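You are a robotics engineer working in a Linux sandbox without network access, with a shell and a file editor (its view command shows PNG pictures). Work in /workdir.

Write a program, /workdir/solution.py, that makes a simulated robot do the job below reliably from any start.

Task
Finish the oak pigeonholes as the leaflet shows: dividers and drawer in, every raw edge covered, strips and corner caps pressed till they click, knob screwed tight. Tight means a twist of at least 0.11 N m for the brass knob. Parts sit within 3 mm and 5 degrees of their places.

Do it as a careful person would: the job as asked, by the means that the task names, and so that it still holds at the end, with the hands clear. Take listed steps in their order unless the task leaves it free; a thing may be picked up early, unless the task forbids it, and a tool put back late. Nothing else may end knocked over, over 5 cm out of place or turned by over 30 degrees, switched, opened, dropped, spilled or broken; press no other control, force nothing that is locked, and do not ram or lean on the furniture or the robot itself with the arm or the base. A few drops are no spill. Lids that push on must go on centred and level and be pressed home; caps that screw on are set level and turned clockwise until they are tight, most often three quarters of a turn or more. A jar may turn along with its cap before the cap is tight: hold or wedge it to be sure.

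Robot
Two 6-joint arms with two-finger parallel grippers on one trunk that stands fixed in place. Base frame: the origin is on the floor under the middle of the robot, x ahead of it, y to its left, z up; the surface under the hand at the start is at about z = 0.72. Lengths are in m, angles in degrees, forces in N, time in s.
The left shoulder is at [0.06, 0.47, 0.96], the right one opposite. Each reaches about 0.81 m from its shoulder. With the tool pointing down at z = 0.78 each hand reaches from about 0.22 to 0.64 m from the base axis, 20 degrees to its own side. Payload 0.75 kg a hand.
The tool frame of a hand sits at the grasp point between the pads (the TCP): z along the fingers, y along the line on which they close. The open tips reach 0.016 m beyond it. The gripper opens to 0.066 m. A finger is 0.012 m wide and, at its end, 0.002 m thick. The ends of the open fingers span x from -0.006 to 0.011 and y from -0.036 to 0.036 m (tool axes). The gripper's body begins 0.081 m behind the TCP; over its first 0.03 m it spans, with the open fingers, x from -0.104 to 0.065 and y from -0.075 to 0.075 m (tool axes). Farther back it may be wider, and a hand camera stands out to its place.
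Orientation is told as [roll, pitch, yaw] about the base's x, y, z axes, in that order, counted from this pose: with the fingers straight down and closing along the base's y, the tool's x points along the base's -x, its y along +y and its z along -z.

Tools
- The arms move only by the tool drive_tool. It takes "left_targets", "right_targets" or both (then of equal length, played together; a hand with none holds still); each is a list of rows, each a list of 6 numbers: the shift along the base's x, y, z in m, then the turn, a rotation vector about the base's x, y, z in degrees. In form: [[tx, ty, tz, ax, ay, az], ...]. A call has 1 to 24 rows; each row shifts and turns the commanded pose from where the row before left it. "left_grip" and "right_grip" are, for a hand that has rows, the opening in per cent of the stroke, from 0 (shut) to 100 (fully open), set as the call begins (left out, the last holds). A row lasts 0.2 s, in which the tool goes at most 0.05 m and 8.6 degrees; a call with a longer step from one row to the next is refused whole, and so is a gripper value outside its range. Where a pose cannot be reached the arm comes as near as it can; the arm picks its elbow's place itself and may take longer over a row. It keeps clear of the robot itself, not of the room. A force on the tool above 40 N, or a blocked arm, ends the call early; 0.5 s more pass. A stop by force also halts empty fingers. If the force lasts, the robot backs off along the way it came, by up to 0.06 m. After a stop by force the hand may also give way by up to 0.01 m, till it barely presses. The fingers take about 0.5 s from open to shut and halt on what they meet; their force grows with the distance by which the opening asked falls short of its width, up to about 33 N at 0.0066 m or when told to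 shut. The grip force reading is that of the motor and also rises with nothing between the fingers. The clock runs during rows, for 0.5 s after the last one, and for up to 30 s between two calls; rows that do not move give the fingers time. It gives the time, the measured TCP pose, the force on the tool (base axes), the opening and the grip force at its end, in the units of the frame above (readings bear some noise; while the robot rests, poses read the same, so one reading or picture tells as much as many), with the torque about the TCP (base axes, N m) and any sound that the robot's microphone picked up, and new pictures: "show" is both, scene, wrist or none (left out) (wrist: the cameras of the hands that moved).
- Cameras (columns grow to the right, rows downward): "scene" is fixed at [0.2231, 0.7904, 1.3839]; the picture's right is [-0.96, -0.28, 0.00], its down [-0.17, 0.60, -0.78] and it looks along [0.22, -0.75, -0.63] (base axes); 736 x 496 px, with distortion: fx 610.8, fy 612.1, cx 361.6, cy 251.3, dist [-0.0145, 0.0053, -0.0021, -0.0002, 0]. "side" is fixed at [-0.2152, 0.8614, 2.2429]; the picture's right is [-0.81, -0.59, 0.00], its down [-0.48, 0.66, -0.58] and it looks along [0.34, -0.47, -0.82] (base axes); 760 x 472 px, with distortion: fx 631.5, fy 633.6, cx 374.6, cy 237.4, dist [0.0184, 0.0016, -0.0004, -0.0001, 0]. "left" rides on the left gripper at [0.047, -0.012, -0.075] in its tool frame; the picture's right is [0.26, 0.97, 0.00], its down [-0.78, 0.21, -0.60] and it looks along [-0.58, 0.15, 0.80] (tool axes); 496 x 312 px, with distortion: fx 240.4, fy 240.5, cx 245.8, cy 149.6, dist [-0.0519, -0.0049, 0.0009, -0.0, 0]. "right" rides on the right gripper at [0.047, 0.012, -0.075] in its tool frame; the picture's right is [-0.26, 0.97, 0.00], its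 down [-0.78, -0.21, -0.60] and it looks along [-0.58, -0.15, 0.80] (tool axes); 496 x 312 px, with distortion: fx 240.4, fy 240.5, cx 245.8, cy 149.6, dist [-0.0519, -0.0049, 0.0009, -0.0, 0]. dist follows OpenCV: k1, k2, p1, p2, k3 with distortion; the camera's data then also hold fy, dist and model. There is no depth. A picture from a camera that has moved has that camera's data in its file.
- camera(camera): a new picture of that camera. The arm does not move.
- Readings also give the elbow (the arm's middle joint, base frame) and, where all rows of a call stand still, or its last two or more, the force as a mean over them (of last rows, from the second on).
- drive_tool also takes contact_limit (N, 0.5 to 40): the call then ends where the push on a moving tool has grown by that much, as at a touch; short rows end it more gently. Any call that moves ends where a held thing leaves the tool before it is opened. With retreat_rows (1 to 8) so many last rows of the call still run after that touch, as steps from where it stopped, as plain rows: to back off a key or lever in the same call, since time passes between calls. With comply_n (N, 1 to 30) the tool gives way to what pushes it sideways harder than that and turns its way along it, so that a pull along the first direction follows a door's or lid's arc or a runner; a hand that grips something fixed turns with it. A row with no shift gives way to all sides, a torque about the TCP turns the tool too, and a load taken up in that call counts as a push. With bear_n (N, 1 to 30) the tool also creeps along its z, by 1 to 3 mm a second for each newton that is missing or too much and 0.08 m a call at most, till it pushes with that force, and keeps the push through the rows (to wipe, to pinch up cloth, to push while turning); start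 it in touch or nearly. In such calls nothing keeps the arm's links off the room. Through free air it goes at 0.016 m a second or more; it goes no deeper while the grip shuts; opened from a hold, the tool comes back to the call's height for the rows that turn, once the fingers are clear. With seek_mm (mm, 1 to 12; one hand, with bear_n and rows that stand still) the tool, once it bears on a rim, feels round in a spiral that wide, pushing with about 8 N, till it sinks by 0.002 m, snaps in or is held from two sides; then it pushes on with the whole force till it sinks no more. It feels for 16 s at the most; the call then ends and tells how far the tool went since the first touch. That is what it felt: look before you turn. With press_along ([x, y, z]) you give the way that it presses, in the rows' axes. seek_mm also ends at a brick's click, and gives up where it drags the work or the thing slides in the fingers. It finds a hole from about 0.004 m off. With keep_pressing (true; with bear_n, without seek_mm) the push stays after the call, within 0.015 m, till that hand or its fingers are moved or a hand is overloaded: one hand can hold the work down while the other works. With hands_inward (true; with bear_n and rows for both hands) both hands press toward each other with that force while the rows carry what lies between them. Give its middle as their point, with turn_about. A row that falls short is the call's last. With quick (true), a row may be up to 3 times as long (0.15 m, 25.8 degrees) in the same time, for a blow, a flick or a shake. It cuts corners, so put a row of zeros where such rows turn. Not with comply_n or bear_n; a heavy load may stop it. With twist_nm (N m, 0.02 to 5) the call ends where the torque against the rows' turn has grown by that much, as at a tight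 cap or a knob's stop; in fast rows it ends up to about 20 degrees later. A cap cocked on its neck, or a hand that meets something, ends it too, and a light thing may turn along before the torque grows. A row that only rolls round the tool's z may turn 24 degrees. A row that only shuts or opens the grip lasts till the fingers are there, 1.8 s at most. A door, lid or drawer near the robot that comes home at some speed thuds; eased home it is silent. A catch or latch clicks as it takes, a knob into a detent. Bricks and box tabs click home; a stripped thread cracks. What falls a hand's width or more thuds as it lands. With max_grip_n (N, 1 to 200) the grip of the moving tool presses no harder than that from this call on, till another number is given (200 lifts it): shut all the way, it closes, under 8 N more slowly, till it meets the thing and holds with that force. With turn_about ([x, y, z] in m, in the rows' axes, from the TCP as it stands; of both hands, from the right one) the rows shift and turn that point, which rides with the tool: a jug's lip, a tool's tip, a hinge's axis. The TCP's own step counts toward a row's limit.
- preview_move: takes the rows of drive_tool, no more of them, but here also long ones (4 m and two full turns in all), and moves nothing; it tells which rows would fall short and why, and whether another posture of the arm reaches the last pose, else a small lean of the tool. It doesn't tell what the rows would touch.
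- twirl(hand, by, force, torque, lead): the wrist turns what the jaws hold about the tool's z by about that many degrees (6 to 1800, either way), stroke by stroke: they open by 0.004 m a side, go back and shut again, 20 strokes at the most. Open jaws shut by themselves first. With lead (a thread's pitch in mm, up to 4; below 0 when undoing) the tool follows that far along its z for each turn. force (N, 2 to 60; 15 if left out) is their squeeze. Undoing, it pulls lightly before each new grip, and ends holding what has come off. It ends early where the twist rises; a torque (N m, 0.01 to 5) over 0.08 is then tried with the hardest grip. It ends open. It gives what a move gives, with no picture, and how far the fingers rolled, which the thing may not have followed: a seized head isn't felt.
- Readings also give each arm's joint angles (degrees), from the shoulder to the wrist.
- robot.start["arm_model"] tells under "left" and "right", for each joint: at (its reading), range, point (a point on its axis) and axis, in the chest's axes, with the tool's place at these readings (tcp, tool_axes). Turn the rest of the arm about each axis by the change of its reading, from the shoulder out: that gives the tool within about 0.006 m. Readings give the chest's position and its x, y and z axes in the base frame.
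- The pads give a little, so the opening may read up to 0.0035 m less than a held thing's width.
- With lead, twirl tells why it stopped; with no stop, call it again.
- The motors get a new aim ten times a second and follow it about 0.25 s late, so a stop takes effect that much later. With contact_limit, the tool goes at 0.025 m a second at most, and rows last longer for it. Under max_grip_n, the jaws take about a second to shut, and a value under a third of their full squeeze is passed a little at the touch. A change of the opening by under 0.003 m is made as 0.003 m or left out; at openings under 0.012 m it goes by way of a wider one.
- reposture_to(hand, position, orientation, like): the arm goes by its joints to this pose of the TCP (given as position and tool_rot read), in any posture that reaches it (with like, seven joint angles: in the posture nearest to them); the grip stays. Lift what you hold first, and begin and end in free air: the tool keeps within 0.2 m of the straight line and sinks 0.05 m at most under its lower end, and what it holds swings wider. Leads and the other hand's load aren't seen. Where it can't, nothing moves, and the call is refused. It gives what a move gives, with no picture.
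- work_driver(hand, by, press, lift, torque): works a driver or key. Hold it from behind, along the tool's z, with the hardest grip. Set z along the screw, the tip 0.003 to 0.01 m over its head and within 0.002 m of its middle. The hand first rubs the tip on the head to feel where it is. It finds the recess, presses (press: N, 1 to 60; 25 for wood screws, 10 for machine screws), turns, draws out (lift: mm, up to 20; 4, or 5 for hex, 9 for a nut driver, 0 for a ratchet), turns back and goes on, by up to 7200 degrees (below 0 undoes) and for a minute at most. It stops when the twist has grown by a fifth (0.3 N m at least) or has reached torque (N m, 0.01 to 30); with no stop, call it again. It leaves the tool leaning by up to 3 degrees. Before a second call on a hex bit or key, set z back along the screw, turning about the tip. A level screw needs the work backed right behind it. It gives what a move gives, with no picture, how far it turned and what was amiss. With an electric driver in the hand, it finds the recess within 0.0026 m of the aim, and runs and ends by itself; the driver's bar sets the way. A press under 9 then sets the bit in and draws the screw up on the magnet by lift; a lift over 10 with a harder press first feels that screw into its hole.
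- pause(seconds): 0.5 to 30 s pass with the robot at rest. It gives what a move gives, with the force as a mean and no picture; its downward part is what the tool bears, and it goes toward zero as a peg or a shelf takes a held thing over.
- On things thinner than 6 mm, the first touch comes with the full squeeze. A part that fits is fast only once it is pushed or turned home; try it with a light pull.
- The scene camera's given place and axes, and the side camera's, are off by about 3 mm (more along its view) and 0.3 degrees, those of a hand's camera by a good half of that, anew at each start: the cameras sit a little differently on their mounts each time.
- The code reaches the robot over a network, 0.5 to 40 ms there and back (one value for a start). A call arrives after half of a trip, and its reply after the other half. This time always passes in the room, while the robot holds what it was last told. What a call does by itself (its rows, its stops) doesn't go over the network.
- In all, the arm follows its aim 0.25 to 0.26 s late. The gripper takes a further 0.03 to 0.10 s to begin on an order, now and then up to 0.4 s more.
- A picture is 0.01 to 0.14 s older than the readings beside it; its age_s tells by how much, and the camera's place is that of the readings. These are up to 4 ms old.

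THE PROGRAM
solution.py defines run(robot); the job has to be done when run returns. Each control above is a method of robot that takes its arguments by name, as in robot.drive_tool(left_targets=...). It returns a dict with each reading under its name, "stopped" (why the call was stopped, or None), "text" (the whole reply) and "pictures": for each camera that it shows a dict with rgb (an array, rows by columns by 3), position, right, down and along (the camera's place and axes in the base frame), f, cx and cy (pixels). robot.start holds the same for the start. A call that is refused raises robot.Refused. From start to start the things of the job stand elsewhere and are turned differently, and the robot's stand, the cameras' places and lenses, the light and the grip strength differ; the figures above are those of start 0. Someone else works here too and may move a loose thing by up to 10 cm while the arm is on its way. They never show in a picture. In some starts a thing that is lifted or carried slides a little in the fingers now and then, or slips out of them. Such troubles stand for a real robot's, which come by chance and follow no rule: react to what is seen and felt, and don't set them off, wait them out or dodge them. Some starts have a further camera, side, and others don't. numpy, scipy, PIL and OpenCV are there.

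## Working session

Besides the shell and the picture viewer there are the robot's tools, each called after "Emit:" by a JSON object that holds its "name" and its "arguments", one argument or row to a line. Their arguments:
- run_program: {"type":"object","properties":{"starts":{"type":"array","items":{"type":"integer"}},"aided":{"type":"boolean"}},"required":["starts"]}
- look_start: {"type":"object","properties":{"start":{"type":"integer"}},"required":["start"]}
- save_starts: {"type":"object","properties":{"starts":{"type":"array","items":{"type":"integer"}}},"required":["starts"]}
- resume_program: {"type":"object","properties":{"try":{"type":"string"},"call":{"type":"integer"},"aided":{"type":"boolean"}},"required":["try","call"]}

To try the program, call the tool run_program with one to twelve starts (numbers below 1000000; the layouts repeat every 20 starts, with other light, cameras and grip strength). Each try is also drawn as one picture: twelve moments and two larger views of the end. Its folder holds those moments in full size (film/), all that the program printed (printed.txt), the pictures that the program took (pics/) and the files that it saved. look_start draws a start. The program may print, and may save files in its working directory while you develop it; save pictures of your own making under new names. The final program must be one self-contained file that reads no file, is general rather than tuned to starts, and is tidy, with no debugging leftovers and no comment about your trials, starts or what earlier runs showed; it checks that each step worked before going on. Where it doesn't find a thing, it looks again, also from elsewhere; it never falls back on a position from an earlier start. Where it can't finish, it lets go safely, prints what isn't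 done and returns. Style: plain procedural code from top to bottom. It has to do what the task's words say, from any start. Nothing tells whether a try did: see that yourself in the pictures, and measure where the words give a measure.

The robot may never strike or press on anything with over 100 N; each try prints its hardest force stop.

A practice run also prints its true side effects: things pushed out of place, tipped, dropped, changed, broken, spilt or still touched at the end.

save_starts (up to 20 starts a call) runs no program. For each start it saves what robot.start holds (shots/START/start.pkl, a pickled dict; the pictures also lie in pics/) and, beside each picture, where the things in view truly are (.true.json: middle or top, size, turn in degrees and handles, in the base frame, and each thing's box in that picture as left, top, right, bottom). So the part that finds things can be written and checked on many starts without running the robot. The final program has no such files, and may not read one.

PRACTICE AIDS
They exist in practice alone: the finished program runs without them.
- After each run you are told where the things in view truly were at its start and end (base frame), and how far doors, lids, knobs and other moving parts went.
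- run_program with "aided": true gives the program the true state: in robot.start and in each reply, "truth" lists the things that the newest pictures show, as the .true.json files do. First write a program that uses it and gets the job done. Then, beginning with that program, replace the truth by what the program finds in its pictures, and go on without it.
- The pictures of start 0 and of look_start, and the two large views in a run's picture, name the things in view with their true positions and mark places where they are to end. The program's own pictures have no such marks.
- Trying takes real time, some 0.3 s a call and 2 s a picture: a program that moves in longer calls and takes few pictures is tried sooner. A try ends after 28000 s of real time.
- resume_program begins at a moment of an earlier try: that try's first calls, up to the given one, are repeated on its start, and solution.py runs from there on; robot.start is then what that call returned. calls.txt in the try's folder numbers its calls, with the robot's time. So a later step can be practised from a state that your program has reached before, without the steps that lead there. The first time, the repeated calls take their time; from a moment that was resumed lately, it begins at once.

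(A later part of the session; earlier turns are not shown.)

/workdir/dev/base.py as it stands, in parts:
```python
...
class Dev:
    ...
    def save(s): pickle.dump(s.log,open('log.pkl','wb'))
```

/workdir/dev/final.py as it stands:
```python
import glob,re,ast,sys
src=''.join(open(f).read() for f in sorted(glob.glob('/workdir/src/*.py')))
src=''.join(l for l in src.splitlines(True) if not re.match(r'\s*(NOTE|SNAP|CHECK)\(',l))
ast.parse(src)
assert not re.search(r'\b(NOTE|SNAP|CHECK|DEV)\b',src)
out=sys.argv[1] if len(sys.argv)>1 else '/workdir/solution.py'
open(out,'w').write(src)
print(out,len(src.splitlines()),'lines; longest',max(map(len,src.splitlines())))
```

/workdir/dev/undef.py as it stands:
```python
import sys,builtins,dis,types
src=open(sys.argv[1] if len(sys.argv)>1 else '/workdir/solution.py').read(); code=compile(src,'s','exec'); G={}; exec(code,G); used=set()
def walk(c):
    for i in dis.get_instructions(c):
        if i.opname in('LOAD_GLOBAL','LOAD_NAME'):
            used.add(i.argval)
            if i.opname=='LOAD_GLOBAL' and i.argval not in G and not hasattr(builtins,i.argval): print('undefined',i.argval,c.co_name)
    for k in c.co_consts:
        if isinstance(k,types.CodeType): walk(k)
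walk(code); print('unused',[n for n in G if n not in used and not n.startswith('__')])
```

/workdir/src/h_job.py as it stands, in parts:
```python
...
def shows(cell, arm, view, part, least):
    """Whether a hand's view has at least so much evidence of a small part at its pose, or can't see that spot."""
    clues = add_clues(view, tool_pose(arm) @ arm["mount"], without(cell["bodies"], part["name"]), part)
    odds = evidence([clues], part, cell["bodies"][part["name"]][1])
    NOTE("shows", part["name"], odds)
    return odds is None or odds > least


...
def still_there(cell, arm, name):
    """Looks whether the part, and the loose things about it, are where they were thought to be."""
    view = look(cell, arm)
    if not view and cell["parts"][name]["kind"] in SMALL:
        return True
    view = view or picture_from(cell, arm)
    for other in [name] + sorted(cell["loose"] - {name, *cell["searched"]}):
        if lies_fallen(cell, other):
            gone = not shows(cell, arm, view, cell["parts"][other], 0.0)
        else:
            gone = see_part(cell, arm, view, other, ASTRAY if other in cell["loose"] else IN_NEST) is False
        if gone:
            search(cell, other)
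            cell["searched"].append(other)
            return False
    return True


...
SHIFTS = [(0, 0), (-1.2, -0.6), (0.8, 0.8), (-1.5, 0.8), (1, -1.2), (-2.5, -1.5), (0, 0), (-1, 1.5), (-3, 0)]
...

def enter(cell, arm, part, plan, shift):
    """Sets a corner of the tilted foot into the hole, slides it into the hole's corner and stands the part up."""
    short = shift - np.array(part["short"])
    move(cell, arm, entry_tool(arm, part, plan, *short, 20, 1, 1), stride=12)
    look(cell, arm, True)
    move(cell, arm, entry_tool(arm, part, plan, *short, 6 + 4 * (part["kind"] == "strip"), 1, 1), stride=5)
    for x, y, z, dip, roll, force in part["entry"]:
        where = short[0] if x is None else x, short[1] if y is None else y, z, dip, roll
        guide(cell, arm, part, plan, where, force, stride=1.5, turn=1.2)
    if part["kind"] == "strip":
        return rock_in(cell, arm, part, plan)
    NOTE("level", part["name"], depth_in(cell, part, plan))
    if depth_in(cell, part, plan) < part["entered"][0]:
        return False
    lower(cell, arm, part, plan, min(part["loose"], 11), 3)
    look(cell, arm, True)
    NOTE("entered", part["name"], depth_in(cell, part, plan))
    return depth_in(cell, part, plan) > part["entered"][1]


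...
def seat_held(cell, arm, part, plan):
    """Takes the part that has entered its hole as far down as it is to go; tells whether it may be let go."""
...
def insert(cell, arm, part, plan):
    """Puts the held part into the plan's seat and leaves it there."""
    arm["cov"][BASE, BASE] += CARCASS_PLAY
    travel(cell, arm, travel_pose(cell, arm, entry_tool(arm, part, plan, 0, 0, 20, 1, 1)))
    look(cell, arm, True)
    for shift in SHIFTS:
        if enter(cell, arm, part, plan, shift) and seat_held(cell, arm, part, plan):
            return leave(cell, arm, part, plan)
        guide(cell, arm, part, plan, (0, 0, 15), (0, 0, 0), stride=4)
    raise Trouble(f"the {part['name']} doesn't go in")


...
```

```bash
cd /workdir && python3 - <<'E'
p='src/h_job.py'
s=open(p).read()
a='''            gone = not shows(cell, arm, view, cell["parts"][other], 0.0)
'''
b='''            gone = not shows(cell, arm, view, cell["parts"][other], -0.5 * cell["searched"].count(other))
'''
assert s.count(a)==1; s=s.replace(a,b)
a='''def enter(cell, arm, part, plan, shift):
    """Sets a corner of the tilted foot into the hole, slides it into the hole's corner and stands the part up."""
    short = shift - np.array(part["short"])
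'''
b='''def enter(cell, arm, part, plan, attempt):
    """Sets a corner of the tilted foot into the hole, slides it into the hole's corner and stands the part up."""
    short = SHIFTS[attempt] - np.array(part["short"])
    # A strip that hasn't gone in may have stayed short of its slot's end, so it is then slid farther.
    farther = 1.5 * min(attempt, 2) * (part["kind"] == "strip")
'''
assert s.count(a)==1; s=s.replace(a,b)
a='''        where = short[0] if x is None else x, short[1] if y is None else y, z, dip, roll
'''
b='''        where = short[0] if x is None else x + farther, short[1] if y is None else y, z, dip, roll
'''
assert s.count(a)==1; s=s.replace(a,b)
a='''    for shift in SHIFTS:
        if enter(cell, arm, part, plan, shift) and seat_held(cell, arm, part, plan):
'''
b='''    for attempt in range(len(SHIFTS)):
        if enter(cell, arm, part, plan, attempt) and seat_held(cell, arm, part, plan):
'''
assert s.count(a)==1; s=s.replace(a,b)
open(p,'w').write(s)
E
grep -n "enter(" src/*.py dev/harness.py; python3 dev/final.py; python3 dev/undef.py; diff old/final_v2.py solution.py; awk 'length>120' solution.py | wc -l; ls -t dev tmp | head -40
```

```text
src/h_job.py:430:def enter(cell, arm, part, plan, attempt):
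src/h_job.py:583:        if enter(cell, arm, part, plan, attempt) and seat_held(cell, arm, part, plan):
/workdir/solution.py 2237 lines; longest 120
unused ['run']
1638c1638
<             gone = not shows(cell, arm, view, cell["parts"][other], 0.0)
---
>             gone = not shows(cell, arm, view, cell["parts"][other], -0.5 * cell["searched"].count(other))
1838c1838
< def enter(cell, arm, part, plan, shift):
---
> def enter(cell, arm, part, plan, attempt):
1840c1840,1842
<     short = shift - np.array(part["short"])
---
>     short = SHIFTS[attempt] - np.array(part["short"])
>     # A strip that hasn't gone in may have stayed short of its slot's end, so it is then slid farther.
>     farther = 1.5 * min(attempt, 2) * (part["kind"] == "strip")
1845c1847
<         where = short[0] if x is None else x, short[1] if y is None else y, z, dip, roll
---
>         where = short[0] if x is None else x + farther, short[1] if y is None else y, z, dip, roll
1983,1984c1985,1986
<     for shift in SHIFTS:
<         if enter(cell, arm, part, plan, shift) and seat_held(cell, arm, part, plan):
---
>     for attempt in range(len(SHIFTS)):
>         if enter(cell, arm, part, plan, attempt) and seat_held(cell, arm, part, plan):
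0
tmp:
an132d.py
an132c.py
an132b.py
cam132.pkl
an132.py
sheet2.py
fk.py
final_check.py
d4.py
sheet.py
refit.py
z.png
d6.py
a.txt
final.py
d3.py
d5.py
b.txt
d2.py
d1.py
lib.py
empty.py
final_before.py
m.png
m1.png
o6.py
o5.py
s2.py
o4.py
o3.py
o2.py
o1.py
s1.py
r1.py
k5.py
fit_041_start80_634.pkl
fit_041_start86_347.pkl
fit_041_start79_752.pkl
fit_041_start79_416.pkl
```

```bash
cd /workdir && cat tmp/an132.py; echo ------; cat tmp/an132b.py; echo ------; cat tmp/an132d.py | head -60; ls dev; head -c 1500 runs/048_start132/calls.txt
```

```text
import sys,glob,json,pickle
from PIL import Image
src=''.join(open(f).read() for f in sorted(glob.glob('/workdir/src/*.py')))
exec(src+'\n\n'+open('/workdir/dev/harness.py').read())
parts=kit_parts(); B=kit_bodies(parts)
names=list(parts)
for n in names[:names.index('left wall strip')]: B[n]=(B[n][0],parts[n]['home'])
S='left wall strip'; shape=parts[S]['shape']; B[S]=(shape,OUT_OF_SIGHT)
kit=pose(453.7,-16,738,-0.2)
def load(n,run='048_start132'):
    f=glob.glob(f'/workdir/runs/{run}/pics/{n:03d}_*.json')[0]; j=json.load(open(f)); j['rgb']=np.array(Image.open(f[:-4]+'png').convert('RGB'))
    return read_picture(j)
def cam_of(view,corr):
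    cam=inv(kit)@view['stated']@corr
    for prior in (spread(8,8,8,2.5,2.5,2.5),spread(2,2,2,.5,.5,.5)):
        step,_,f,s=match(view,B,cam,[k for k in B if k!=S],cam@pose(z=90),prior,'camera')
        cam=cam@pose(z=90)@from_step(step)@pose(z=-90)
    return cam,f,s
if __name__=='__main__':
    corr=pose(); out={}
    for n in [573,579,581,583,586,589,593,595,599,601,564,544,527,510,494,492,486,484,482]:
        v=load(n); best=max((cam_of(v,c) for c in (corr,pose())),key=lambda r:r[1]); cam,f,s=best
        if f>0.6*s: corr=inv(inv(kit)@v['stated'])@cam
        print(n,f,s,cam[:3,3],to_step(inv(inv(kit)@v['stated'])@cam),flush=True); out[n]=cam
    pickle.dump(out,open('tmp/cam132.pkl','wb'))
------
exec(open('/workdir/tmp/an132.py').read().split("if __name__")[0])
cams=pickle.load(open('tmp/cam132.pkl','rb'))
home=parts[S]['home']; ims=[]
def show(v,cam,T,n):
    im=cv2.resize(v['rgb'].astype(np.uint8),None,fx=2,fy=2,interpolation=cv2.INTER_CUBIC)
    e=outline(v,{**B,S:(shape,T)},cam,[S],2.0)
    for p in e['pixel']: cv2.circle(im,(int(2*p[0]+0.5),int(2*p[1]+.5)),1,(0,255,0),-1)
    e=outline(v,{**B,S:(shape,T)},cam,['carcass','far left cap','near left cap'],3.0)
    for p in e['pixel']: cv2.circle(im,(int(2*p[0]+0.5),int(2*p[1]+.5)),1,(0,200,255),-1)
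    cv2.putText(im,str(n),(5,20),0,.7,(255,0,0),2); ims.append(im)
for n,T0 in [(482,parts['left upright strip']['home']),(484,parts['left upright strip']['home']),(486,parts['left upright strip']['home']),
             *[(k,home@pose(-7,0,30,0,2.75,20)) for k in (494,510,527,544)],(599,home@pose(-3,0,5,0,3)),(601,home@pose(-3,0,5,0,3))]:
    v=load(n); best=None
    for st in (pose(),pose(0,3,0),pose(0,-3,0),pose(0,0,0,0,0,-40)):
        T,f,s=fit_body(B,v,cams[n],S,T0@st,spread(4,3,3,4,1,1))
        T,f,s=fit_body(B,v,cams[n],S,T,spread(2,1,1,2,.5,.5))
        if best is None or f>best[1]: best=T,f,s
    T,f,s=best
    print(n,f,s,to_step(T),'in cam',to_step(inv(cams[n])@T)); show(v,cams[n],T,n)
Image.fromarray(np.vstack([np.hstack(ims[i:i+2]) for i in (1,3,5)])).save('pics/sheet.png')
------
exec(open('/workdir/tmp/an132.py').read().split("if __name__")[0])
cams=pickle.load(open('tmp/cam132.pkl','rb'))
home=parts[S]['home']; ims=[]
def show(v,cam,T,n):
    im=cv2.resize(v['rgb'].astype(np.uint8),None,fx=3,fy=3,interpolation=cv2.INTER_CUBIC)
    e=outline(v,{**B,S:(shape,T)},cam,[S],3.0)
    for p in e['pixel']: cv2.circle(im,(int(3*p[0]+1),int(3*p[1]+1)),1,(0,255,0),-1)
    im=im[:750,500:1000].copy(); cv2.putText(im,str(n),(5,20),0,.7,(255,0,0),2); ims.append(im)
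st=parts['left upright strip']['home']@pose(z=.6)
for n in (482,484,486):
    v=load(n)
    for nm,T0 in (('flat',st),('riding',st@pose(-3,0,4,0,2.4))):
        T,f,s=fit_body(B,v,cams[n],S,T0,spread(.7,.5,.5,.5,.2,.3))
        print(n,nm,f,s,to_step(T))
    if n>482: show(v,cams[n],st,n)
# final pose by the program's own method
arm=None
views=[add_clues(load(n),cams[n],B,parts[S]) for n in (573,579,581,583,586,589,593,595)]
rough=rough_pose(views,parts[S],(0,142),130)[0]
T=fallen_pose(views,B,parts[S],rough,[home]); print('fallen',to_step(T),evidence(views[1:],parts[S],T))
for n in (599,601):
    v=load(n); c=add_clues(v,cams[n],B,parts[S]); print(n,'odds',evidence([c],parts[S],T)); show(v,cams[n],T,n)
Image.fromarray(np.hstack(ims)).save('pics/sheet.png')
__pycache__
ba.py
base.py
common.py
final.py
harness.py
kitp.py
lg.sh
lib0.py
mk.py
mont.py
rd.py
undef.py
view.py
1 5.1 s drive_tool
2 7.5 s drive_tool
3 9.4 s drive_tool
4 10.1 s drive_tool
5 12.7 s drive_tool
6 13.5 s drive_tool
7 15.6 s drive_tool
8 16.4 s drive_tool
9 19.0 s drive_tool
10 19.8 s drive_tool
11 22.9 s drive_tool
12 23.6 s drive_tool
13 25.2 s drive_tool
14 26.0 s drive_tool
15 28.8 s drive_tool
16 29.5 s drive_tool
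17 30.9 s drive_tool
18 31.8 s drive_tool
19 33.4 s drive_tool
20 37.2 s drive_tool
21 38.0 s drive_tool
22 39.7 s drive_tool
23 40.5 s drive_tool
24 42.6 s drive_tool
25 45.0 s drive_tool
26 46.4 s drive_tool
27 47.7 s drive_tool
28 49.1 s drive_tool
29 53.4 s drive_tool
30 54.5 s drive_tool
31 55.3 s drive_tool
32 57.0 s drive_tool
33 58.0 s drive_tool
34 58.9 s drive_tool
35 60.7 s drive_tool
36 62.5 s drive_tool
37 63.8 s drive_tool
38 65.0 s drive_tool
39 65.9 s drive_tool
40 66.9 s drive_tool
41 68.7 s drive_tool
42 72.2 s drive_tool
43 72.9 s drive_tool
44 74.6 s drive_tool
45 75.4 s drive_tool
46 78.1 s drive_tool
47 78.8 s drive_tool
48 80.1 s drive_tool
49 81.0 s drive_tool
50 82.6 s drive_tool
51 87.0 s drive_tool
52 87.8 s drive_tool
53 90.6 s drive_tool
54 91.3 s drive_tool
55 94.1 s drive_tool
56 95.5 s drive_tool
57 96.4 s drive_tool
58 98.4 s drive_tool
59 102.6 s drive_tool
60 106.4 s drive_tool
61 107.2 s drive_tool
62 109.1 s drive_tool
63 109.9 s drive_tool
64 112.9 s drive_tool
65 113.7 s drive_tool
66 115.2 s drive_tool
67 116.2 s drive_tool
68 117.7 s drive_tool
69 122.3 s drive_tool
70 123.1 s drive_tool
71 124.8 s drive_tool
72 125.6
```

```bash
cd /workdir && cp solution.py old/final_v3.py && cp -r src old/src_ctx18 && md5sum solution.py && python3 -c "import ast;ast.parse(open('solution.py').read())"
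```

```text
8ac87339303fe16bc9c2f729c4641bd4  solution.py
```

Emit:
{"name": "run_program", "arguments": {
  "starts": [132,138,139,140,141,142,143,144,145,146,147,148]
}}

```text
start 132: the program ran to its end; ended at 1391 s after 770 calls; force stops 0; side effects: none; picture: runs/049_start132/film.png
truly, at the start (base frame, m): upright divider middle [0.503, 0.375, 0.768], turned -90.0 degrees; upright divider middle [0.503, 0.325, 0.768], turned -90.0 degrees; short divider middle [0.558, 0.275, 0.768], turned 0.0 degrees; short divider middle [0.448, 0.275, 0.768], turned 0.0 degrees; short divider middle [0.558, 0.225, 0.768], turned 0.0 degrees; little drawer middle [0.443, 0.21, 0.784], turned 0.0 degrees; corner cap middle [0.338, 0.375, 0.739], turned -90.0 degrees; corner cap middle [0.338, 0.333, 0.739], turned -90.0 degrees; corner cap middle [0.338, 0.291, 0.739], turned -90.0 degrees; corner cap middle [0.338, 0.249, 0.739], turned -90.0 degrees; long edge strip middle [0.448, -0.22, 0.747], turned 0.0 degrees; medium edge strip middle [0.398, -0.298, 0.747], turned -90.0 degrees; medium edge strip middle [0.398, -0.376, 0.747], turned -90.0 degrees; long edge strip middle [0.448, -0.259, 0.747], turned 0.0 degrees; medium edge strip middle [0.398, -0.337, 0.747], turned -90.0 degrees; medium edge strip middle [0.398, -0.415, 0.747], turned -90.0 degrees
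truly, at the end (base frame, m): upright divider middle [0.453, 0.033, 0.786], turned -90.0 degrees; upright divider middle [0.453, -0.063, 0.786], turned 90.0 degrees; short divider middle [0.422, -0.015, 0.786], turned -90.0 degrees; short divider middle [0.484, 0.081, 0.786], turned -90.0 degrees; short divider middle [0.485, -0.11, 0.786], turned -90.0 degrees; little drawer middle [0.387, -0.015, 0.79], turned -92.0 degrees; corner cap middle [0.555, -0.157, 0.829], turned 90.0 degrees; corner cap middle [0.351, -0.158, 0.829], turned -90.0 degrees; corner cap middle [0.554, 0.128, 0.829], turned -89.0 degrees; corner cap middle [0.35, 0.127, 0.829], turned 180.0 degrees; long edge strip middle [0.351, -0.015, 0.829], turned 90.0 degrees; medium edge strip middle [0.452, 0.128, 0.829], turned -90.0 degrees; medium edge strip middle [0.453, -0.063, 0.829], turned -90.0 degrees; long edge strip middle [0.555, -0.015, 0.829], turned 90.0 degrees; medium edge strip middle [0.453, 0.033, 0.829], turned -90.0 degrees; medium edge strip middle [0.453, -0.157, 0.829], turned -90.0 degrees
All parts are in: 13 strips and caps have clicked, and the knob took 0.51 N m.

start 138: the program ran to its end; ended at 1391 s after 787 calls; force stops 0; side effects: none; picture: runs/049_start138/film.png
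truly, at the start (base frame, m): upright divider middle [0.503, 0.375, 0.768], turned -90.0 degrees; upright divider middle [0.503, 0.325, 0.768], turned -90.0 degrees; short divider middle [0.558, 0.275, 0.768], turned 0.0 degrees; short divider middle [0.448, 0.275, 0.768], turned 0.0 degrees; short divider middle [0.558, 0.225, 0.768], turned 0.0 degrees; little drawer middle [0.443, 0.21, 0.784], turned 0.0 degrees; corner cap middle [0.338, 0.375, 0.739], turned -90.0 degrees; corner cap middle [0.338, 0.333, 0.739], turned -90.0 degrees; corner cap middle [0.338, 0.291, 0.739], turned -90.0 degrees; corner cap middle [0.338, 0.249, 0.739], turned -90.0 degrees; long edge strip middle [0.448, -0.22, 0.747], turned 0.0 degrees; medium edge strip middle [0.398, -0.298, 0.747], turned -90.0 degrees; medium edge strip middle [0.398, -0.376, 0.747], turned -90.0 degrees; long edge strip middle [0.448, -0.259, 0.747], turned 0.0 degrees; medium edge strip middle [0.398, -0.337, 0.747], turned -90.0 degrees; medium edge strip middle [0.398, -0.415, 0.747], turned -90.0 degrees
truly, at the end (base frame, m): upright divider middle [0.454, 0.033, 0.786], turned -90.0 degrees; upright divider middle [0.454, -0.063, 0.786], turned 90.0 degrees; short divider middle [0.423, -0.015, 0.786], turned -90.0 degrees; short divider middle [0.486, 0.08, 0.786], turned -90.0 degrees; short divider middle [0.486, -0.11, 0.786], turned -90.0 degrees; little drawer middle [0.388, -0.014, 0.79], turned -92.0 degrees; corner cap middle [0.556, -0.157, 0.829], turned 90.0 degrees; corner cap middle [0.352, -0.157, 0.829], turned -91.0 degrees; corner cap middle [0.556, 0.128, 0.829], turned -90.0 degrees; corner cap middle [0.352, 0.128, 0.829], turned 180.0 degrees; long edge strip middle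 [0.352, -0.015, 0.829], turned 90.0 degrees; medium edge strip middle [0.454, 0.128, 0.829], turned -90.0 degrees; medium edge strip middle [0.454, -0.063, 0.829], turned -90.0 degrees; long edge strip middle [0.556, -0.015, 0.829], turned 90.0 degrees; medium edge strip middle [0.454, 0.033, 0.829], turned -90.0 degrees; medium edge strip middle [0.454, -0.157, 0.829], turned -90.0 degrees
All parts are in: 13 strips and caps have clicked, and the knob took 0.29 N m.

start 139: the program ran to its end; ended at 1453 s after 809 calls; force stops 0; side effects: none; picture: runs/049_start139/film.png
truly, at the start (base frame, m): upright divider middle [0.503, 0.375, 0.768], turned -90.0 degrees; upright divider middle [0.503, 0.325, 0.768], turned -90.0 degrees; short divider middle [0.558, 0.275, 0.768], turned 0.0 degrees; short divider middle [0.448, 0.275, 0.768], turned 0.0 degrees; short divider middle [0.558, 0.225, 0.768], turned 0.0 degrees; little drawer middle [0.443, 0.21, 0.784], turned 0.0 degrees; corner cap middle [0.338, 0.375, 0.739], turned -90.0 degrees; corner cap middle [0.338, 0.333, 0.739], turned -90.0 degrees; corner cap middle [0.338, 0.291, 0.739], turned -90.0 degrees; corner cap middle [0.338, 0.249, 0.739], turned -90.0 degrees; long edge strip middle [0.448, -0.22, 0.747], turned 0.0 degrees; medium edge strip middle [0.398, -0.298, 0.747], turned -90.0 degrees; medium edge strip middle [0.398, -0.376, 0.747], turned -90.0 degrees; long edge strip middle [0.448, -0.259, 0.747], turned 0.0 degrees; medium edge strip middle [0.398, -0.337, 0.747], turned -90.0 degrees; medium edge strip middle [0.398, -0.415, 0.747], turned -90.0 degrees
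truly, at the end (base frame, m): upright divider middle [0.453, 0.033, 0.786], turned -90.0 degrees; upright divider middle [0.453, -0.063, 0.786], turned 90.0 degrees; short divider middle [0.421, -0.015, 0.786], turned -90.0 degrees; short divider middle [0.484, 0.08, 0.786], turned 90.0 degrees; short divider middle [0.485, -0.11, 0.786], turned -90.0 degrees; little drawer middle [0.387, -0.015, 0.79], turned -92.0 degrees; corner cap middle [0.35, 0.127, 0.829], turned -180.0 degrees; corner cap middle [0.351, -0.158, 0.829], turned -90.0 degrees; corner cap middle [0.554, 0.128, 0.829], turned -90.0 degrees; corner cap middle [0.555, -0.157, 0.829], turned 90.0 degrees; long edge strip middle [0.351, -0.015, 0.829], turned 90.0 degrees; medium edge strip middle [0.452, 0.127, 0.829], turned -90.0 degrees; medium edge strip middle [0.453, -0.063, 0.829], turned -90.0 degrees; long edge strip middle [0.555, -0.015, 0.829], turned 90.0 degrees; medium edge strip middle [0.453, 0.033, 0.829], turned -90.0 degrees; medium edge strip middle [0.453, -0.157, 0.829], turned -90.0 degrees
Looking for the right upright afresh, as the right upright slipped out of the left hand.
All parts are in: 13 strips and caps have clicked, and the knob took 0.30 N m.

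start 140: the program ran to its end; ended at 1418 s after 806 calls; force stops 0; side effects: none; picture: runs/049_start140/film.png
truly, at the start (base frame, m): upright divider middle [0.503, 0.375, 0.768], turned -90.0 degrees; upright divider middle [0.503, 0.325, 0.768], turned -90.0 degrees; short divider middle [0.558, 0.275, 0.768], turned 0.0 degrees; short divider middle [0.448, 0.275, 0.768], turned 0.0 degrees; short divider middle [0.558, 0.225, 0.768], turned 0.0 degrees; little drawer middle [0.443, 0.21, 0.784], turned 0.0 degrees; corner cap middle [0.338, 0.375, 0.739], turned -90.0 degrees; corner cap middle [0.338, 0.333, 0.739], turned -90.0 degrees; corner cap middle [0.338, 0.291, 0.739], turned -90.0 degrees; corner cap middle [0.338, 0.249, 0.739], turned -90.0 degrees; long edge strip middle [0.448, -0.22, 0.747], turned 0.0 degrees; medium edge strip middle [0.398, -0.298, 0.747], turned -90.0 degrees; medium edge strip middle [0.398, -0.376, 0.747], turned -90.0 degrees; long edge strip middle [0.448, -0.259, 0.747], turned 0.0 degrees; medium edge strip middle [0.398, -0.337, 0.747], turned -90.0 degrees; medium edge strip middle [0.398, -0.415, 0.747], turned -90.0 degrees
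truly, at the end (base frame, m): upright divider middle [0.453, 0.033, 0.786], turned -90.0 degrees; upright divider middle [0.453, -0.062, 0.786], turned 90.0 degrees; short divider middle [0.422, -0.014, 0.786], turned -90.0 degrees; short divider middle [0.485, 0.081, 0.786], turned -90.0 degrees; short divider middle [0.485, -0.11, 0.786], turned -90.0 degrees; little drawer middle [0.387, -0.014, 0.79], turned -92.0 degrees; corner cap middle [0.555, -0.157, 0.829], turned 90.0 degrees; corner cap middle [0.351, -0.157, 0.829], turned -91.0 degrees; corner cap middle [0.555, 0.128, 0.829], turned -90.0 degrees; corner cap middle [0.351, 0.128, 0.829], turned 180.0 degrees; long edge strip middle [0.351, -0.014, 0.829], turned 90.0 degrees; medium edge strip middle [0.453, 0.128, 0.829], turned -90.0 degrees; medium edge strip middle [0.453, -0.062, 0.829], turned -90.0 degrees; long edge strip middle [0.555, -0.015, 0.829], turned 90.0 degrees; medium edge strip middle [0.453, 0.033, 0.829], turned -90.0 degrees; medium edge strip middle [0.453, -0.157, 0.829], turned -90.0 degrees
All parts are in: 13 strips and caps have clicked, and the knob took 0.40 N m.

start 141: the program ran to its end; ended at 1390 s after 797 calls; force stops 0; side effects: none; picture: runs/049_start141/film.png
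truly, at the start (base frame, m): upright divider middle [0.503, 0.375, 0.768], turned -90.0 degrees; upright divider middle [0.503, 0.325, 0.768], turned -90.0 degrees; short divider middle [0.558, 0.275, 0.768], turned 0.0 degrees; short divider middle [0.448, 0.275, 0.768], turned 0.0 degrees; short divider middle [0.558, 0.225, 0.768], turned 0.0 degrees; little drawer middle [0.443, 0.21, 0.784], turned 0.0 degrees; corner cap middle [0.338, 0.375, 0.739], turned -90.0 degrees; corner cap middle [0.338, 0.333, 0.739], turned -90.0 degrees; corner cap middle [0.338, 0.291, 0.739], turned -90.0 degrees; corner cap middle [0.338, 0.249, 0.739], turned -90.0 degrees; long edge strip middle [0.448, -0.22, 0.747], turned 0.0 degrees; medium edge strip middle [0.398, -0.298, 0.747], turned -90.0 degrees; medium edge strip middle [0.398, -0.376, 0.747], turned -90.0 degrees; long edge strip middle [0.448, -0.259, 0.747], turned 0.0 degrees; medium edge strip middle [0.398, -0.337, 0.747], turned -90.0 degrees; medium edge strip middle [0.398, -0.415, 0.747], turned -90.0 degrees
truly, at the end (base frame, m): upright divider middle [0.454, 0.033, 0.786], turned -90.0 degrees; upright divider middle [0.454, -0.063, 0.786], turned 90.0 degrees; short divider middle [0.422, -0.014, 0.786], turned -90.0 degrees; short divider middle [0.485, 0.08, 0.786], turned -90.0 degrees; short divider middle [0.485, -0.11, 0.786], turned -90.0 degrees; little drawer middle [0.388, -0.015, 0.79], turned -92.0 degrees; corner cap middle [0.555, -0.158, 0.829], turned 89.0 degrees; corner cap middle [0.351, -0.158, 0.829], turned -90.0 degrees; corner cap middle [0.555, 0.127, 0.829], turned 0.0 degrees; corner cap middle [0.351, 0.127, 0.829], turned -180.0 degrees; long edge strip middle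 [0.351, -0.015, 0.829], turned 90.0 degrees; medium edge strip middle [0.453, 0.127, 0.829], turned -90.0 degrees; medium edge strip middle [0.454, -0.063, 0.829], turned -90.0 degrees; long edge strip middle [0.555, -0.015, 0.829], turned 90.0 degrees; medium edge strip middle [0.454, 0.033, 0.829], turned -90.0 degrees; medium edge strip middle [0.453, -0.158, 0.829], turned -90.0 degrees
All parts are in: 13 strips and caps have clicked, and the knob took 0.27 N m.

start 142: the program ran to its end; ended at 1368 s after 769 calls; force stops 0; side effects: none; picture: runs/049_start142/film.png
truly, at the start (base frame, m): upright divider middle [0.503, 0.375, 0.768], turned -90.0 degrees; upright divider middle [0.503, 0.325, 0.768], turned -90.0 degrees; short divider middle [0.558, 0.275, 0.768], turned 0.0 degrees; short divider middle [0.448, 0.275, 0.768], turned 0.0 degrees; short divider middle [0.558, 0.225, 0.768], turned 0.0 degrees; little drawer middle [0.443, 0.21, 0.784], turned 0.0 degrees; corner cap middle [0.338, 0.375, 0.739], turned -90.0 degrees; corner cap middle [0.338, 0.333, 0.739], turned -90.0 degrees; corner cap middle [0.338, 0.291, 0.739], turned -90.0 degrees; corner cap middle [0.338, 0.249, 0.739], turned -90.0 degrees; long edge strip middle [0.448, -0.22, 0.747], turned 0.0 degrees; medium edge strip middle [0.398, -0.298, 0.747], turned -90.0 degrees; medium edge strip middle [0.398, -0.376, 0.747], turned -90.0 degrees; long edge strip middle [0.448, -0.259, 0.747], turned 0.0 degrees; medium edge strip middle [0.398, -0.337, 0.747], turned -90.0 degrees; medium edge strip middle [0.398, -0.415, 0.747], turned -90.0 degrees
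truly, at the end (base frame, m): upright divider middle [0.454, 0.033, 0.786], turned -90.0 degrees; upright divider middle [0.453, -0.063, 0.786], turned 90.0 degrees; short divider middle [0.422, -0.014, 0.786], turned -90.0 degrees; short divider middle [0.485, 0.08, 0.786], turned -90.0 degrees; short divider middle [0.485, -0.11, 0.786], turned -90.0 degrees; little drawer middle [0.387, -0.014, 0.79], turned -92.0 degrees; corner cap middle [0.555, -0.157, 0.829], turned 90.0 degrees; corner cap middle [0.351, -0.157, 0.829], turned -90.0 degrees; corner cap middle [0.555, 0.128, 0.829], turned 0.0 degrees; corner cap middle [0.351, 0.128, 0.829], turned -180.0 degrees; long edge strip middle [0.351, -0.014, 0.829], turned 90.0 degrees; medium edge strip middle [0.453, 0.128, 0.829], turned -90.0 degrees; medium edge strip middle [0.453, -0.063, 0.829], turned -90.0 degrees; long edge strip middle [0.555, -0.015, 0.829], turned 90.0 degrees; medium edge strip middle [0.454, 0.033, 0.829], turned -90.0 degrees; medium edge strip middle [0.453, -0.157, 0.829], turned -90.0 degrees
All parts are in: 13 strips and caps have clicked, and the knob took 0.27 N m.

start 143: the program ran to its end; ended at 1378 s after 783 calls; force stops 0; side effects: none; picture: runs/049_start143/film.png
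truly, at the start (base frame, m): upright divider middle [0.503, 0.375, 0.768], turned -90.0 degrees; upright divider middle [0.503, 0.325, 0.768], turned -90.0 degrees; short divider middle [0.558, 0.275, 0.768], turned 0.0 degrees; short divider middle [0.448, 0.275, 0.768], turned 0.0 degrees; short divider middle [0.558, 0.225, 0.768], turned 0.0 degrees; little drawer middle [0.443, 0.21, 0.784], turned 0.0 degrees; corner cap middle [0.338, 0.375, 0.739], turned -90.0 degrees; corner cap middle [0.338, 0.333, 0.739], turned -90.0 degrees; corner cap middle [0.338, 0.291, 0.739], turned -90.0 degrees; corner cap middle [0.338, 0.249, 0.739], turned -90.0 degrees; long edge strip middle [0.448, -0.22, 0.747], turned 0.0 degrees; medium edge strip middle [0.398, -0.298, 0.747], turned -90.0 degrees; medium edge strip middle [0.398, -0.376, 0.747], turned -90.0 degrees; long edge strip middle [0.448, -0.259, 0.747], turned 0.0 degrees; medium edge strip middle [0.398, -0.337, 0.747], turned -90.0 degrees; medium edge strip middle [0.398, -0.415, 0.747], turned -90.0 degrees
truly, at the end (base frame, m): upright divider middle [0.453, 0.034, 0.786], turned -90.0 degrees; upright divider middle [0.453, -0.062, 0.786], turned 90.0 degrees; short divider middle [0.421, -0.014, 0.786], turned -90.0 degrees; short divider middle [0.484, 0.081, 0.786], turned -90.0 degrees; short divider middle [0.484, -0.11, 0.786], turned -90.0 degrees; little drawer middle [0.387, -0.014, 0.79], turned -92.0 degrees; corner cap middle [0.554, -0.157, 0.829], turned 90.0 degrees; corner cap middle [0.35, -0.157, 0.829], turned -90.0 degrees; corner cap middle [0.554, 0.128, 0.829], turned -90.0 degrees; corner cap middle [0.35, 0.128, 0.829], turned 180.0 degrees; long edge strip middle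 [0.35, -0.014, 0.829], turned 90.0 degrees; medium edge strip middle [0.452, 0.128, 0.829], turned -90.0 degrees; medium edge strip middle [0.453, -0.062, 0.829], turned -90.0 degrees; long edge strip middle [0.554, -0.014, 0.829], turned 90.0 degrees; medium edge strip middle [0.453, 0.034, 0.829], turned -90.0 degrees; medium edge strip middle [0.452, -0.157, 0.829], turned -90.0 degrees
All parts are in: 13 strips and caps have clicked, and the knob took 0.29 N m.

start 144: the program ran to its end; ended at 1391 s after 792 calls; force stops 0; side effects: none; picture: runs/049_start144/film.png
truly, at the start (base frame, m): upright divider middle [0.503, 0.375, 0.768], turned -90.0 degrees; upright divider middle [0.503, 0.325, 0.768], turned -90.0 degrees; short divider middle [0.558, 0.275, 0.768], turned 0.0 degrees; short divider middle [0.448, 0.275, 0.768], turned 0.0 degrees; short divider middle [0.558, 0.225, 0.768], turned 0.0 degrees; little drawer middle [0.443, 0.21, 0.784], turned 0.0 degrees; corner cap middle [0.338, 0.375, 0.739], turned -90.0 degrees; corner cap middle [0.338, 0.333, 0.739], turned -90.0 degrees; corner cap middle [0.338, 0.291, 0.739], turned -90.0 degrees; corner cap middle [0.338, 0.249, 0.739], turned -90.0 degrees; long edge strip middle [0.448, -0.22, 0.747], turned 0.0 degrees; medium edge strip middle [0.398, -0.298, 0.747], turned -90.0 degrees; medium edge strip middle [0.398, -0.376, 0.747], turned -90.0 degrees; long edge strip middle [0.448, -0.259, 0.747], turned 0.0 degrees; medium edge strip middle [0.398, -0.337, 0.747], turned -90.0 degrees; medium edge strip middle [0.398, -0.415, 0.747], turned -90.0 degrees
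truly, at the end (base frame, m): upright divider middle [0.454, 0.033, 0.786], turned -90.0 degrees; upright divider middle [0.453, -0.063, 0.786], turned 90.0 degrees; short divider middle [0.422, -0.015, 0.786], turned -90.0 degrees; short divider middle [0.485, 0.08, 0.786], turned -90.0 degrees; short divider middle [0.485, -0.11, 0.786], turned -90.0 degrees; little drawer middle [0.387, -0.015, 0.79], turned -92.0 degrees; corner cap middle [0.555, -0.158, 0.829], turned 89.0 degrees; corner cap middle [0.351, -0.158, 0.829], turned -89.0 degrees; corner cap middle [0.555, 0.127, 0.829], turned -90.0 degrees; corner cap middle [0.351, 0.127, 0.829], turned 180.0 degrees; long edge strip middle [0.351, -0.015, 0.829], turned 90.0 degrees; medium edge strip middle [0.453, 0.127, 0.829], turned -90.0 degrees; medium edge strip middle [0.453, -0.063, 0.829], turned -90.0 degrees; long edge strip middle [0.555, -0.015, 0.829], turned 90.0 degrees; medium edge strip middle [0.454, 0.033, 0.829], turned -90.0 degrees; medium edge strip middle [0.453, -0.158, 0.829], turned -90.0 degrees
All parts are in: 13 strips and caps have clicked, and the knob took 0.29 N m.

start 145: the program ran to its end; ended at 1486 s after 834 calls; force stops 0; side effects: none; picture: runs/049_start145/film.png
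truly, at the start (base frame, m): upright divider middle [0.503, 0.375, 0.768], turned -90.0 degrees; upright divider middle [0.503, 0.325, 0.768], turned -90.0 degrees; short divider middle [0.558, 0.275, 0.768], turned 0.0 degrees; short divider middle [0.448, 0.275, 0.768], turned 0.0 degrees; short divider middle [0.558, 0.225, 0.768], turned 0.0 degrees; little drawer middle [0.443, 0.21, 0.784], turned 0.0 degrees; corner cap middle [0.338, 0.375, 0.739], turned -90.0 degrees; corner cap middle [0.338, 0.333, 0.739], turned -90.0 degrees; corner cap middle [0.338, 0.291, 0.739], turned -90.0 degrees; corner cap middle [0.338, 0.249, 0.739], turned -90.0 degrees; long edge strip middle [0.448, -0.22, 0.747], turned 0.0 degrees; medium edge strip middle [0.398, -0.298, 0.747], turned -90.0 degrees; medium edge strip middle [0.398, -0.376, 0.747], turned -90.0 degrees; long edge strip middle [0.448, -0.259, 0.747], turned 0.0 degrees; medium edge strip middle [0.398, -0.337, 0.747], turned -90.0 degrees; medium edge strip middle [0.398, -0.415, 0.747], turned -90.0 degrees
truly, at the end (base frame, m): upright divider middle [0.454, 0.032, 0.786], turned -90.0 degrees; upright divider middle [0.454, -0.063, 0.786], turned 90.0 degrees; short divider middle [0.423, -0.015, 0.786], turned -90.0 degrees; short divider middle [0.486, 0.08, 0.786], turned -90.0 degrees; short divider middle [0.485, -0.111, 0.786], turned -90.0 degrees; little drawer middle [0.388, -0.015, 0.79], turned -92.0 degrees; corner cap middle [0.556, -0.158, 0.829], turned 90.0 degrees; corner cap middle [0.352, -0.158, 0.829], turned -91.0 degrees; corner cap middle [0.556, 0.127, 0.829], turned 0.0 degrees; corner cap middle [0.352, 0.127, 0.829], turned 180.0 degrees; long edge strip middle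 [0.352, -0.015, 0.829], turned 90.0 degrees; medium edge strip middle [0.454, 0.127, 0.829], turned -90.0 degrees; medium edge strip middle [0.454, -0.063, 0.829], turned -90.0 degrees; long edge strip middle [0.556, -0.016, 0.829], turned 90.0 degrees; medium edge strip middle [0.454, 0.032, 0.829], turned -90.0 degrees; medium edge strip middle [0.454, -0.158, 0.829], turned -90.0 degrees
All parts are in: 13 strips and caps have clicked, and the knob took 0.27 N m.

start 146: the program ran to its end; ended at 1402 s after 796 calls; force stops 0; side effects: none; picture: runs/049_start146/film.png
truly, at the start (base frame, m): upright divider middle [0.503, 0.375, 0.768], turned -90.0 degrees; upright divider middle [0.503, 0.325, 0.768], turned -90.0 degrees; short divider middle [0.558, 0.275, 0.768], turned 0.0 degrees; short divider middle [0.448, 0.275, 0.768], turned 0.0 degrees; short divider middle [0.558, 0.225, 0.768], turned 0.0 degrees; little drawer middle [0.443, 0.21, 0.784], turned 0.0 degrees; corner cap middle [0.338, 0.375, 0.739], turned -90.0 degrees; corner cap middle [0.338, 0.333, 0.739], turned -90.0 degrees; corner cap middle [0.338, 0.291, 0.739], turned -90.0 degrees; corner cap middle [0.338, 0.249, 0.739], turned -90.0 degrees; long edge strip middle [0.448, -0.22, 0.747], turned 0.0 degrees; medium edge strip middle [0.398, -0.298, 0.747], turned -90.0 degrees; medium edge strip middle [0.398, -0.376, 0.747], turned -90.0 degrees; long edge strip middle [0.448, -0.259, 0.747], turned 0.0 degrees; medium edge strip middle [0.398, -0.337, 0.747], turned -90.0 degrees; medium edge strip middle [0.398, -0.415, 0.747], turned -90.0 degrees
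truly, at the end (base frame, m): upright divider middle [0.453, 0.034, 0.786], turned -90.0 degrees; upright divider middle [0.453, -0.062, 0.786], turned 90.0 degrees; short divider middle [0.421, -0.014, 0.786], turned -90.0 degrees; short divider middle [0.484, 0.081, 0.786], turned -90.0 degrees; short divider middle [0.484, -0.109, 0.786], turned -90.0 degrees; little drawer middle [0.387, -0.014, 0.79], turned -91.0 degrees; corner cap middle [0.554, -0.157, 0.829], turned 89.0 degrees; corner cap middle [0.35, -0.157, 0.829], turned -90.0 degrees; corner cap middle [0.554, 0.128, 0.829], turned -90.0 degrees; corner cap middle [0.35, 0.128, 0.829], turned 180.0 degrees; long edge strip middle [0.35, -0.014, 0.829], turned 90.0 degrees; medium edge strip middle [0.452, 0.128, 0.829], turned -90.0 degrees; medium edge strip middle [0.453, -0.062, 0.829], turned -90.0 degrees; long edge strip middle [0.554, -0.014, 0.829], turned 90.0 degrees; medium edge strip middle [0.453, 0.034, 0.829], turned -90.0 degrees; medium edge strip middle [0.452, -0.157, 0.829], turned -90.0 degrees
All parts are in: 13 strips and caps have clicked, and the knob took 0.47 N m.

start 147: the program ran to its end; ended at 1390 s after 792 calls; force stops 0; side effects: none; picture: runs/049_start147/film.png
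truly, at the start (base frame, m): upright divider middle [0.503, 0.375, 0.768], turned -90.0 degrees; upright divider middle [0.503, 0.325, 0.768], turned -90.0 degrees; short divider middle [0.558, 0.275, 0.768], turned 0.0 degrees; short divider middle [0.448, 0.275, 0.768], turned 0.0 degrees; short divider middle [0.558, 0.225, 0.768], turned 0.0 degrees; little drawer middle [0.443, 0.21, 0.784], turned 0.0 degrees; corner cap middle [0.338, 0.375, 0.739], turned -90.0 degrees; corner cap middle [0.338, 0.333, 0.739], turned -90.0 degrees; corner cap middle [0.338, 0.291, 0.739], turned -90.0 degrees; corner cap middle [0.338, 0.249, 0.739], turned -90.0 degrees; long edge strip middle [0.448, -0.22, 0.747], turned 0.0 degrees; medium edge strip middle [0.398, -0.298, 0.747], turned -90.0 degrees; medium edge strip middle [0.398, -0.376, 0.747], turned -90.0 degrees; long edge strip middle [0.448, -0.259, 0.747], turned 0.0 degrees; medium edge strip middle [0.398, -0.337, 0.747], turned -90.0 degrees; medium edge strip middle [0.398, -0.415, 0.747], turned -90.0 degrees
truly, at the end (base frame, m): upright divider middle [0.453, 0.033, 0.786], turned -90.0 degrees; upright divider middle [0.453, -0.063, 0.786], turned 90.0 degrees; short divider middle [0.421, -0.014, 0.786], turned -90.0 degrees; short divider middle [0.484, 0.081, 0.786], turned -90.0 degrees; short divider middle [0.484, -0.11, 0.786], turned -90.0 degrees; little drawer middle [0.387, -0.015, 0.79], turned -91.0 degrees; corner cap middle [0.554, -0.157, 0.829], turned 89.0 degrees; corner cap middle [0.35, -0.157, 0.829], turned -90.0 degrees; corner cap middle [0.554, 0.128, 0.829], turned -90.0 degrees; corner cap middle [0.35, 0.128, 0.829], turned -180.0 degrees; long edge strip middle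 [0.35, -0.015, 0.829], turned 90.0 degrees; medium edge strip middle [0.452, 0.128, 0.829], turned -90.0 degrees; medium edge strip middle [0.453, -0.063, 0.829], turned -90.0 degrees; long edge strip middle [0.554, -0.015, 0.829], turned 90.0 degrees; medium edge strip middle [0.453, 0.033, 0.829], turned -90.0 degrees; medium edge strip middle [0.452, -0.157, 0.829], turned -90.0 degrees
All parts are in: 13 strips and caps have clicked, and the knob took 0.26 N m.

start 148: the program ran to its end; ended at 1380 s after 783 calls; force stops 0; side effects: none; picture: runs/049_start148/film.png
truly, at the start (base frame, m): upright divider middle [0.503, 0.375, 0.768], turned -90.0 degrees; upright divider middle [0.503, 0.325, 0.768], turned -90.0 degrees; short divider middle [0.558, 0.275, 0.768], turned 0.0 degrees; short divider middle [0.448, 0.275, 0.768], turned 0.0 degrees; short divider middle [0.558, 0.225, 0.768], turned 0.0 degrees; little drawer middle [0.443, 0.21, 0.784], turned 0.0 degrees; corner cap middle [0.338, 0.375, 0.739], turned -90.0 degrees; corner cap middle [0.338, 0.333, 0.739], turned -90.0 degrees; corner cap middle [0.338, 0.291, 0.739], turned -90.0 degrees; corner cap middle [0.338, 0.249, 0.739], turned -90.0 degrees; long edge strip middle [0.448, -0.22, 0.747], turned 0.0 degrees; medium edge strip middle [0.398, -0.298, 0.747], turned -90.0 degrees; medium edge strip middle [0.398, -0.376, 0.747], turned -90.0 degrees; long edge strip middle [0.448, -0.259, 0.747], turned 0.0 degrees; medium edge strip middle [0.398, -0.337, 0.747], turned -90.0 degrees; medium edge strip middle [0.398, -0.415, 0.747], turned -90.0 degrees
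truly, at the end (base frame, m): upright divider middle [0.454, 0.034, 0.786], turned -90.0 degrees; upright divider middle [0.454, -0.062, 0.786], turned 90.0 degrees; short divider middle [0.422, -0.014, 0.786], turned -90.0 degrees; short divider middle [0.486, 0.081, 0.786], turned 90.0 degrees; short divider middle [0.485, -0.109, 0.786], turned -90.0 degrees; little drawer middle [0.388, -0.014, 0.79], turned -92.0 degrees; corner cap middle [0.555, -0.157, 0.829], turned 90.0 degrees; corner cap middle [0.351, -0.156, 0.829], turned -89.0 degrees; corner cap middle [0.556, 0.128, 0.829], turned -90.0 degrees; corner cap middle [0.352, 0.129, 0.829], turned -180.0 degrees; long edge strip middle [0.351, -0.014, 0.829], turned 90.0 degrees; medium edge strip middle [0.454, 0.128, 0.829], turned -90.0 degrees; medium edge strip middle [0.454, -0.062, 0.829], turned -90.0 degrees; long edge strip middle [0.555, -0.015, 0.829], turned 90.0 degrees; medium edge strip middle [0.454, 0.034, 0.829], turned -90.0 degrees; medium edge strip middle [0.453, -0.157, 0.829], turned -90.0 degrees
All parts are in: 13 strips and caps have clicked, and the knob took 0.43 N m.
```

```bash
cd /workdir && md5sum solution.py runs/049_start148/solution.py && python3 - <<'E'
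import glob
from PIL import Image, ImageDraw
ims=[]
for s in [132]+list(range(138,149)):
    f=sorted(glob.glob(f'runs/049_start{s}/pics/*_left.png')+glob.glob(f'runs/049_start{s}/pics/*_right.png'),key=lambda p:int(p.split('/')[-1].split('_')[0]))[-1]
    im=Image.open(f).convert('RGB'); ImageDraw.Draw(im).text((4,4),f"{s} {f.split('/')[-1]}",fill=(255,255,0)); ims.append(im)
w,h=ims[0].size
sheet=Image.new('RGB',(3*w,4*h))
for i,im in enumerate(ims): sheet.paste(im,(i%3*w,i//3*h))
sheet.save('pics/end049.png')
E
grep -nE "open\(|pickle|truth|NOTE|CHECK|SNAP|start [0-9]|trial|debug|TODO" solution.py | head; head -20 solution.py; ls runs/049_start139/film
```

```text
8ac87339303fe16bc9c2f729c4641bd4  solution.py
8ac87339303fe16bc9c2f729c4641bd4  runs/049_start148/solution.py
"""Assembles the oak pigeonholes with two arms, guided by the hand cameras.

Lengths are in mm and poses are 4 x 4 matrices.  The kit frame lies on the
packing board under the middle of the carcass: x toward the carcass's TOP,
z up.  Each picture is matched against a drawing of the kit, which tells where
the camera and the part in the fingers really are.
"""
from functools import lru_cache
from itertools import islice, product

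import cv2
import numpy as np
from scipy import ndimage, optimize
from scipy.spatial import cKDTree
from scipy.spatial.transform import Rotation


class Trouble(Exception):
    """A step did not work."""

00_0s.png
01_55s.png
02_91s.png
03_149s.png
04_236s.png
05_361s.png
06_499s.png
07_687s.png
08_848s.png
09_1046s.png
10_1227s.png
11_1453s.png
```

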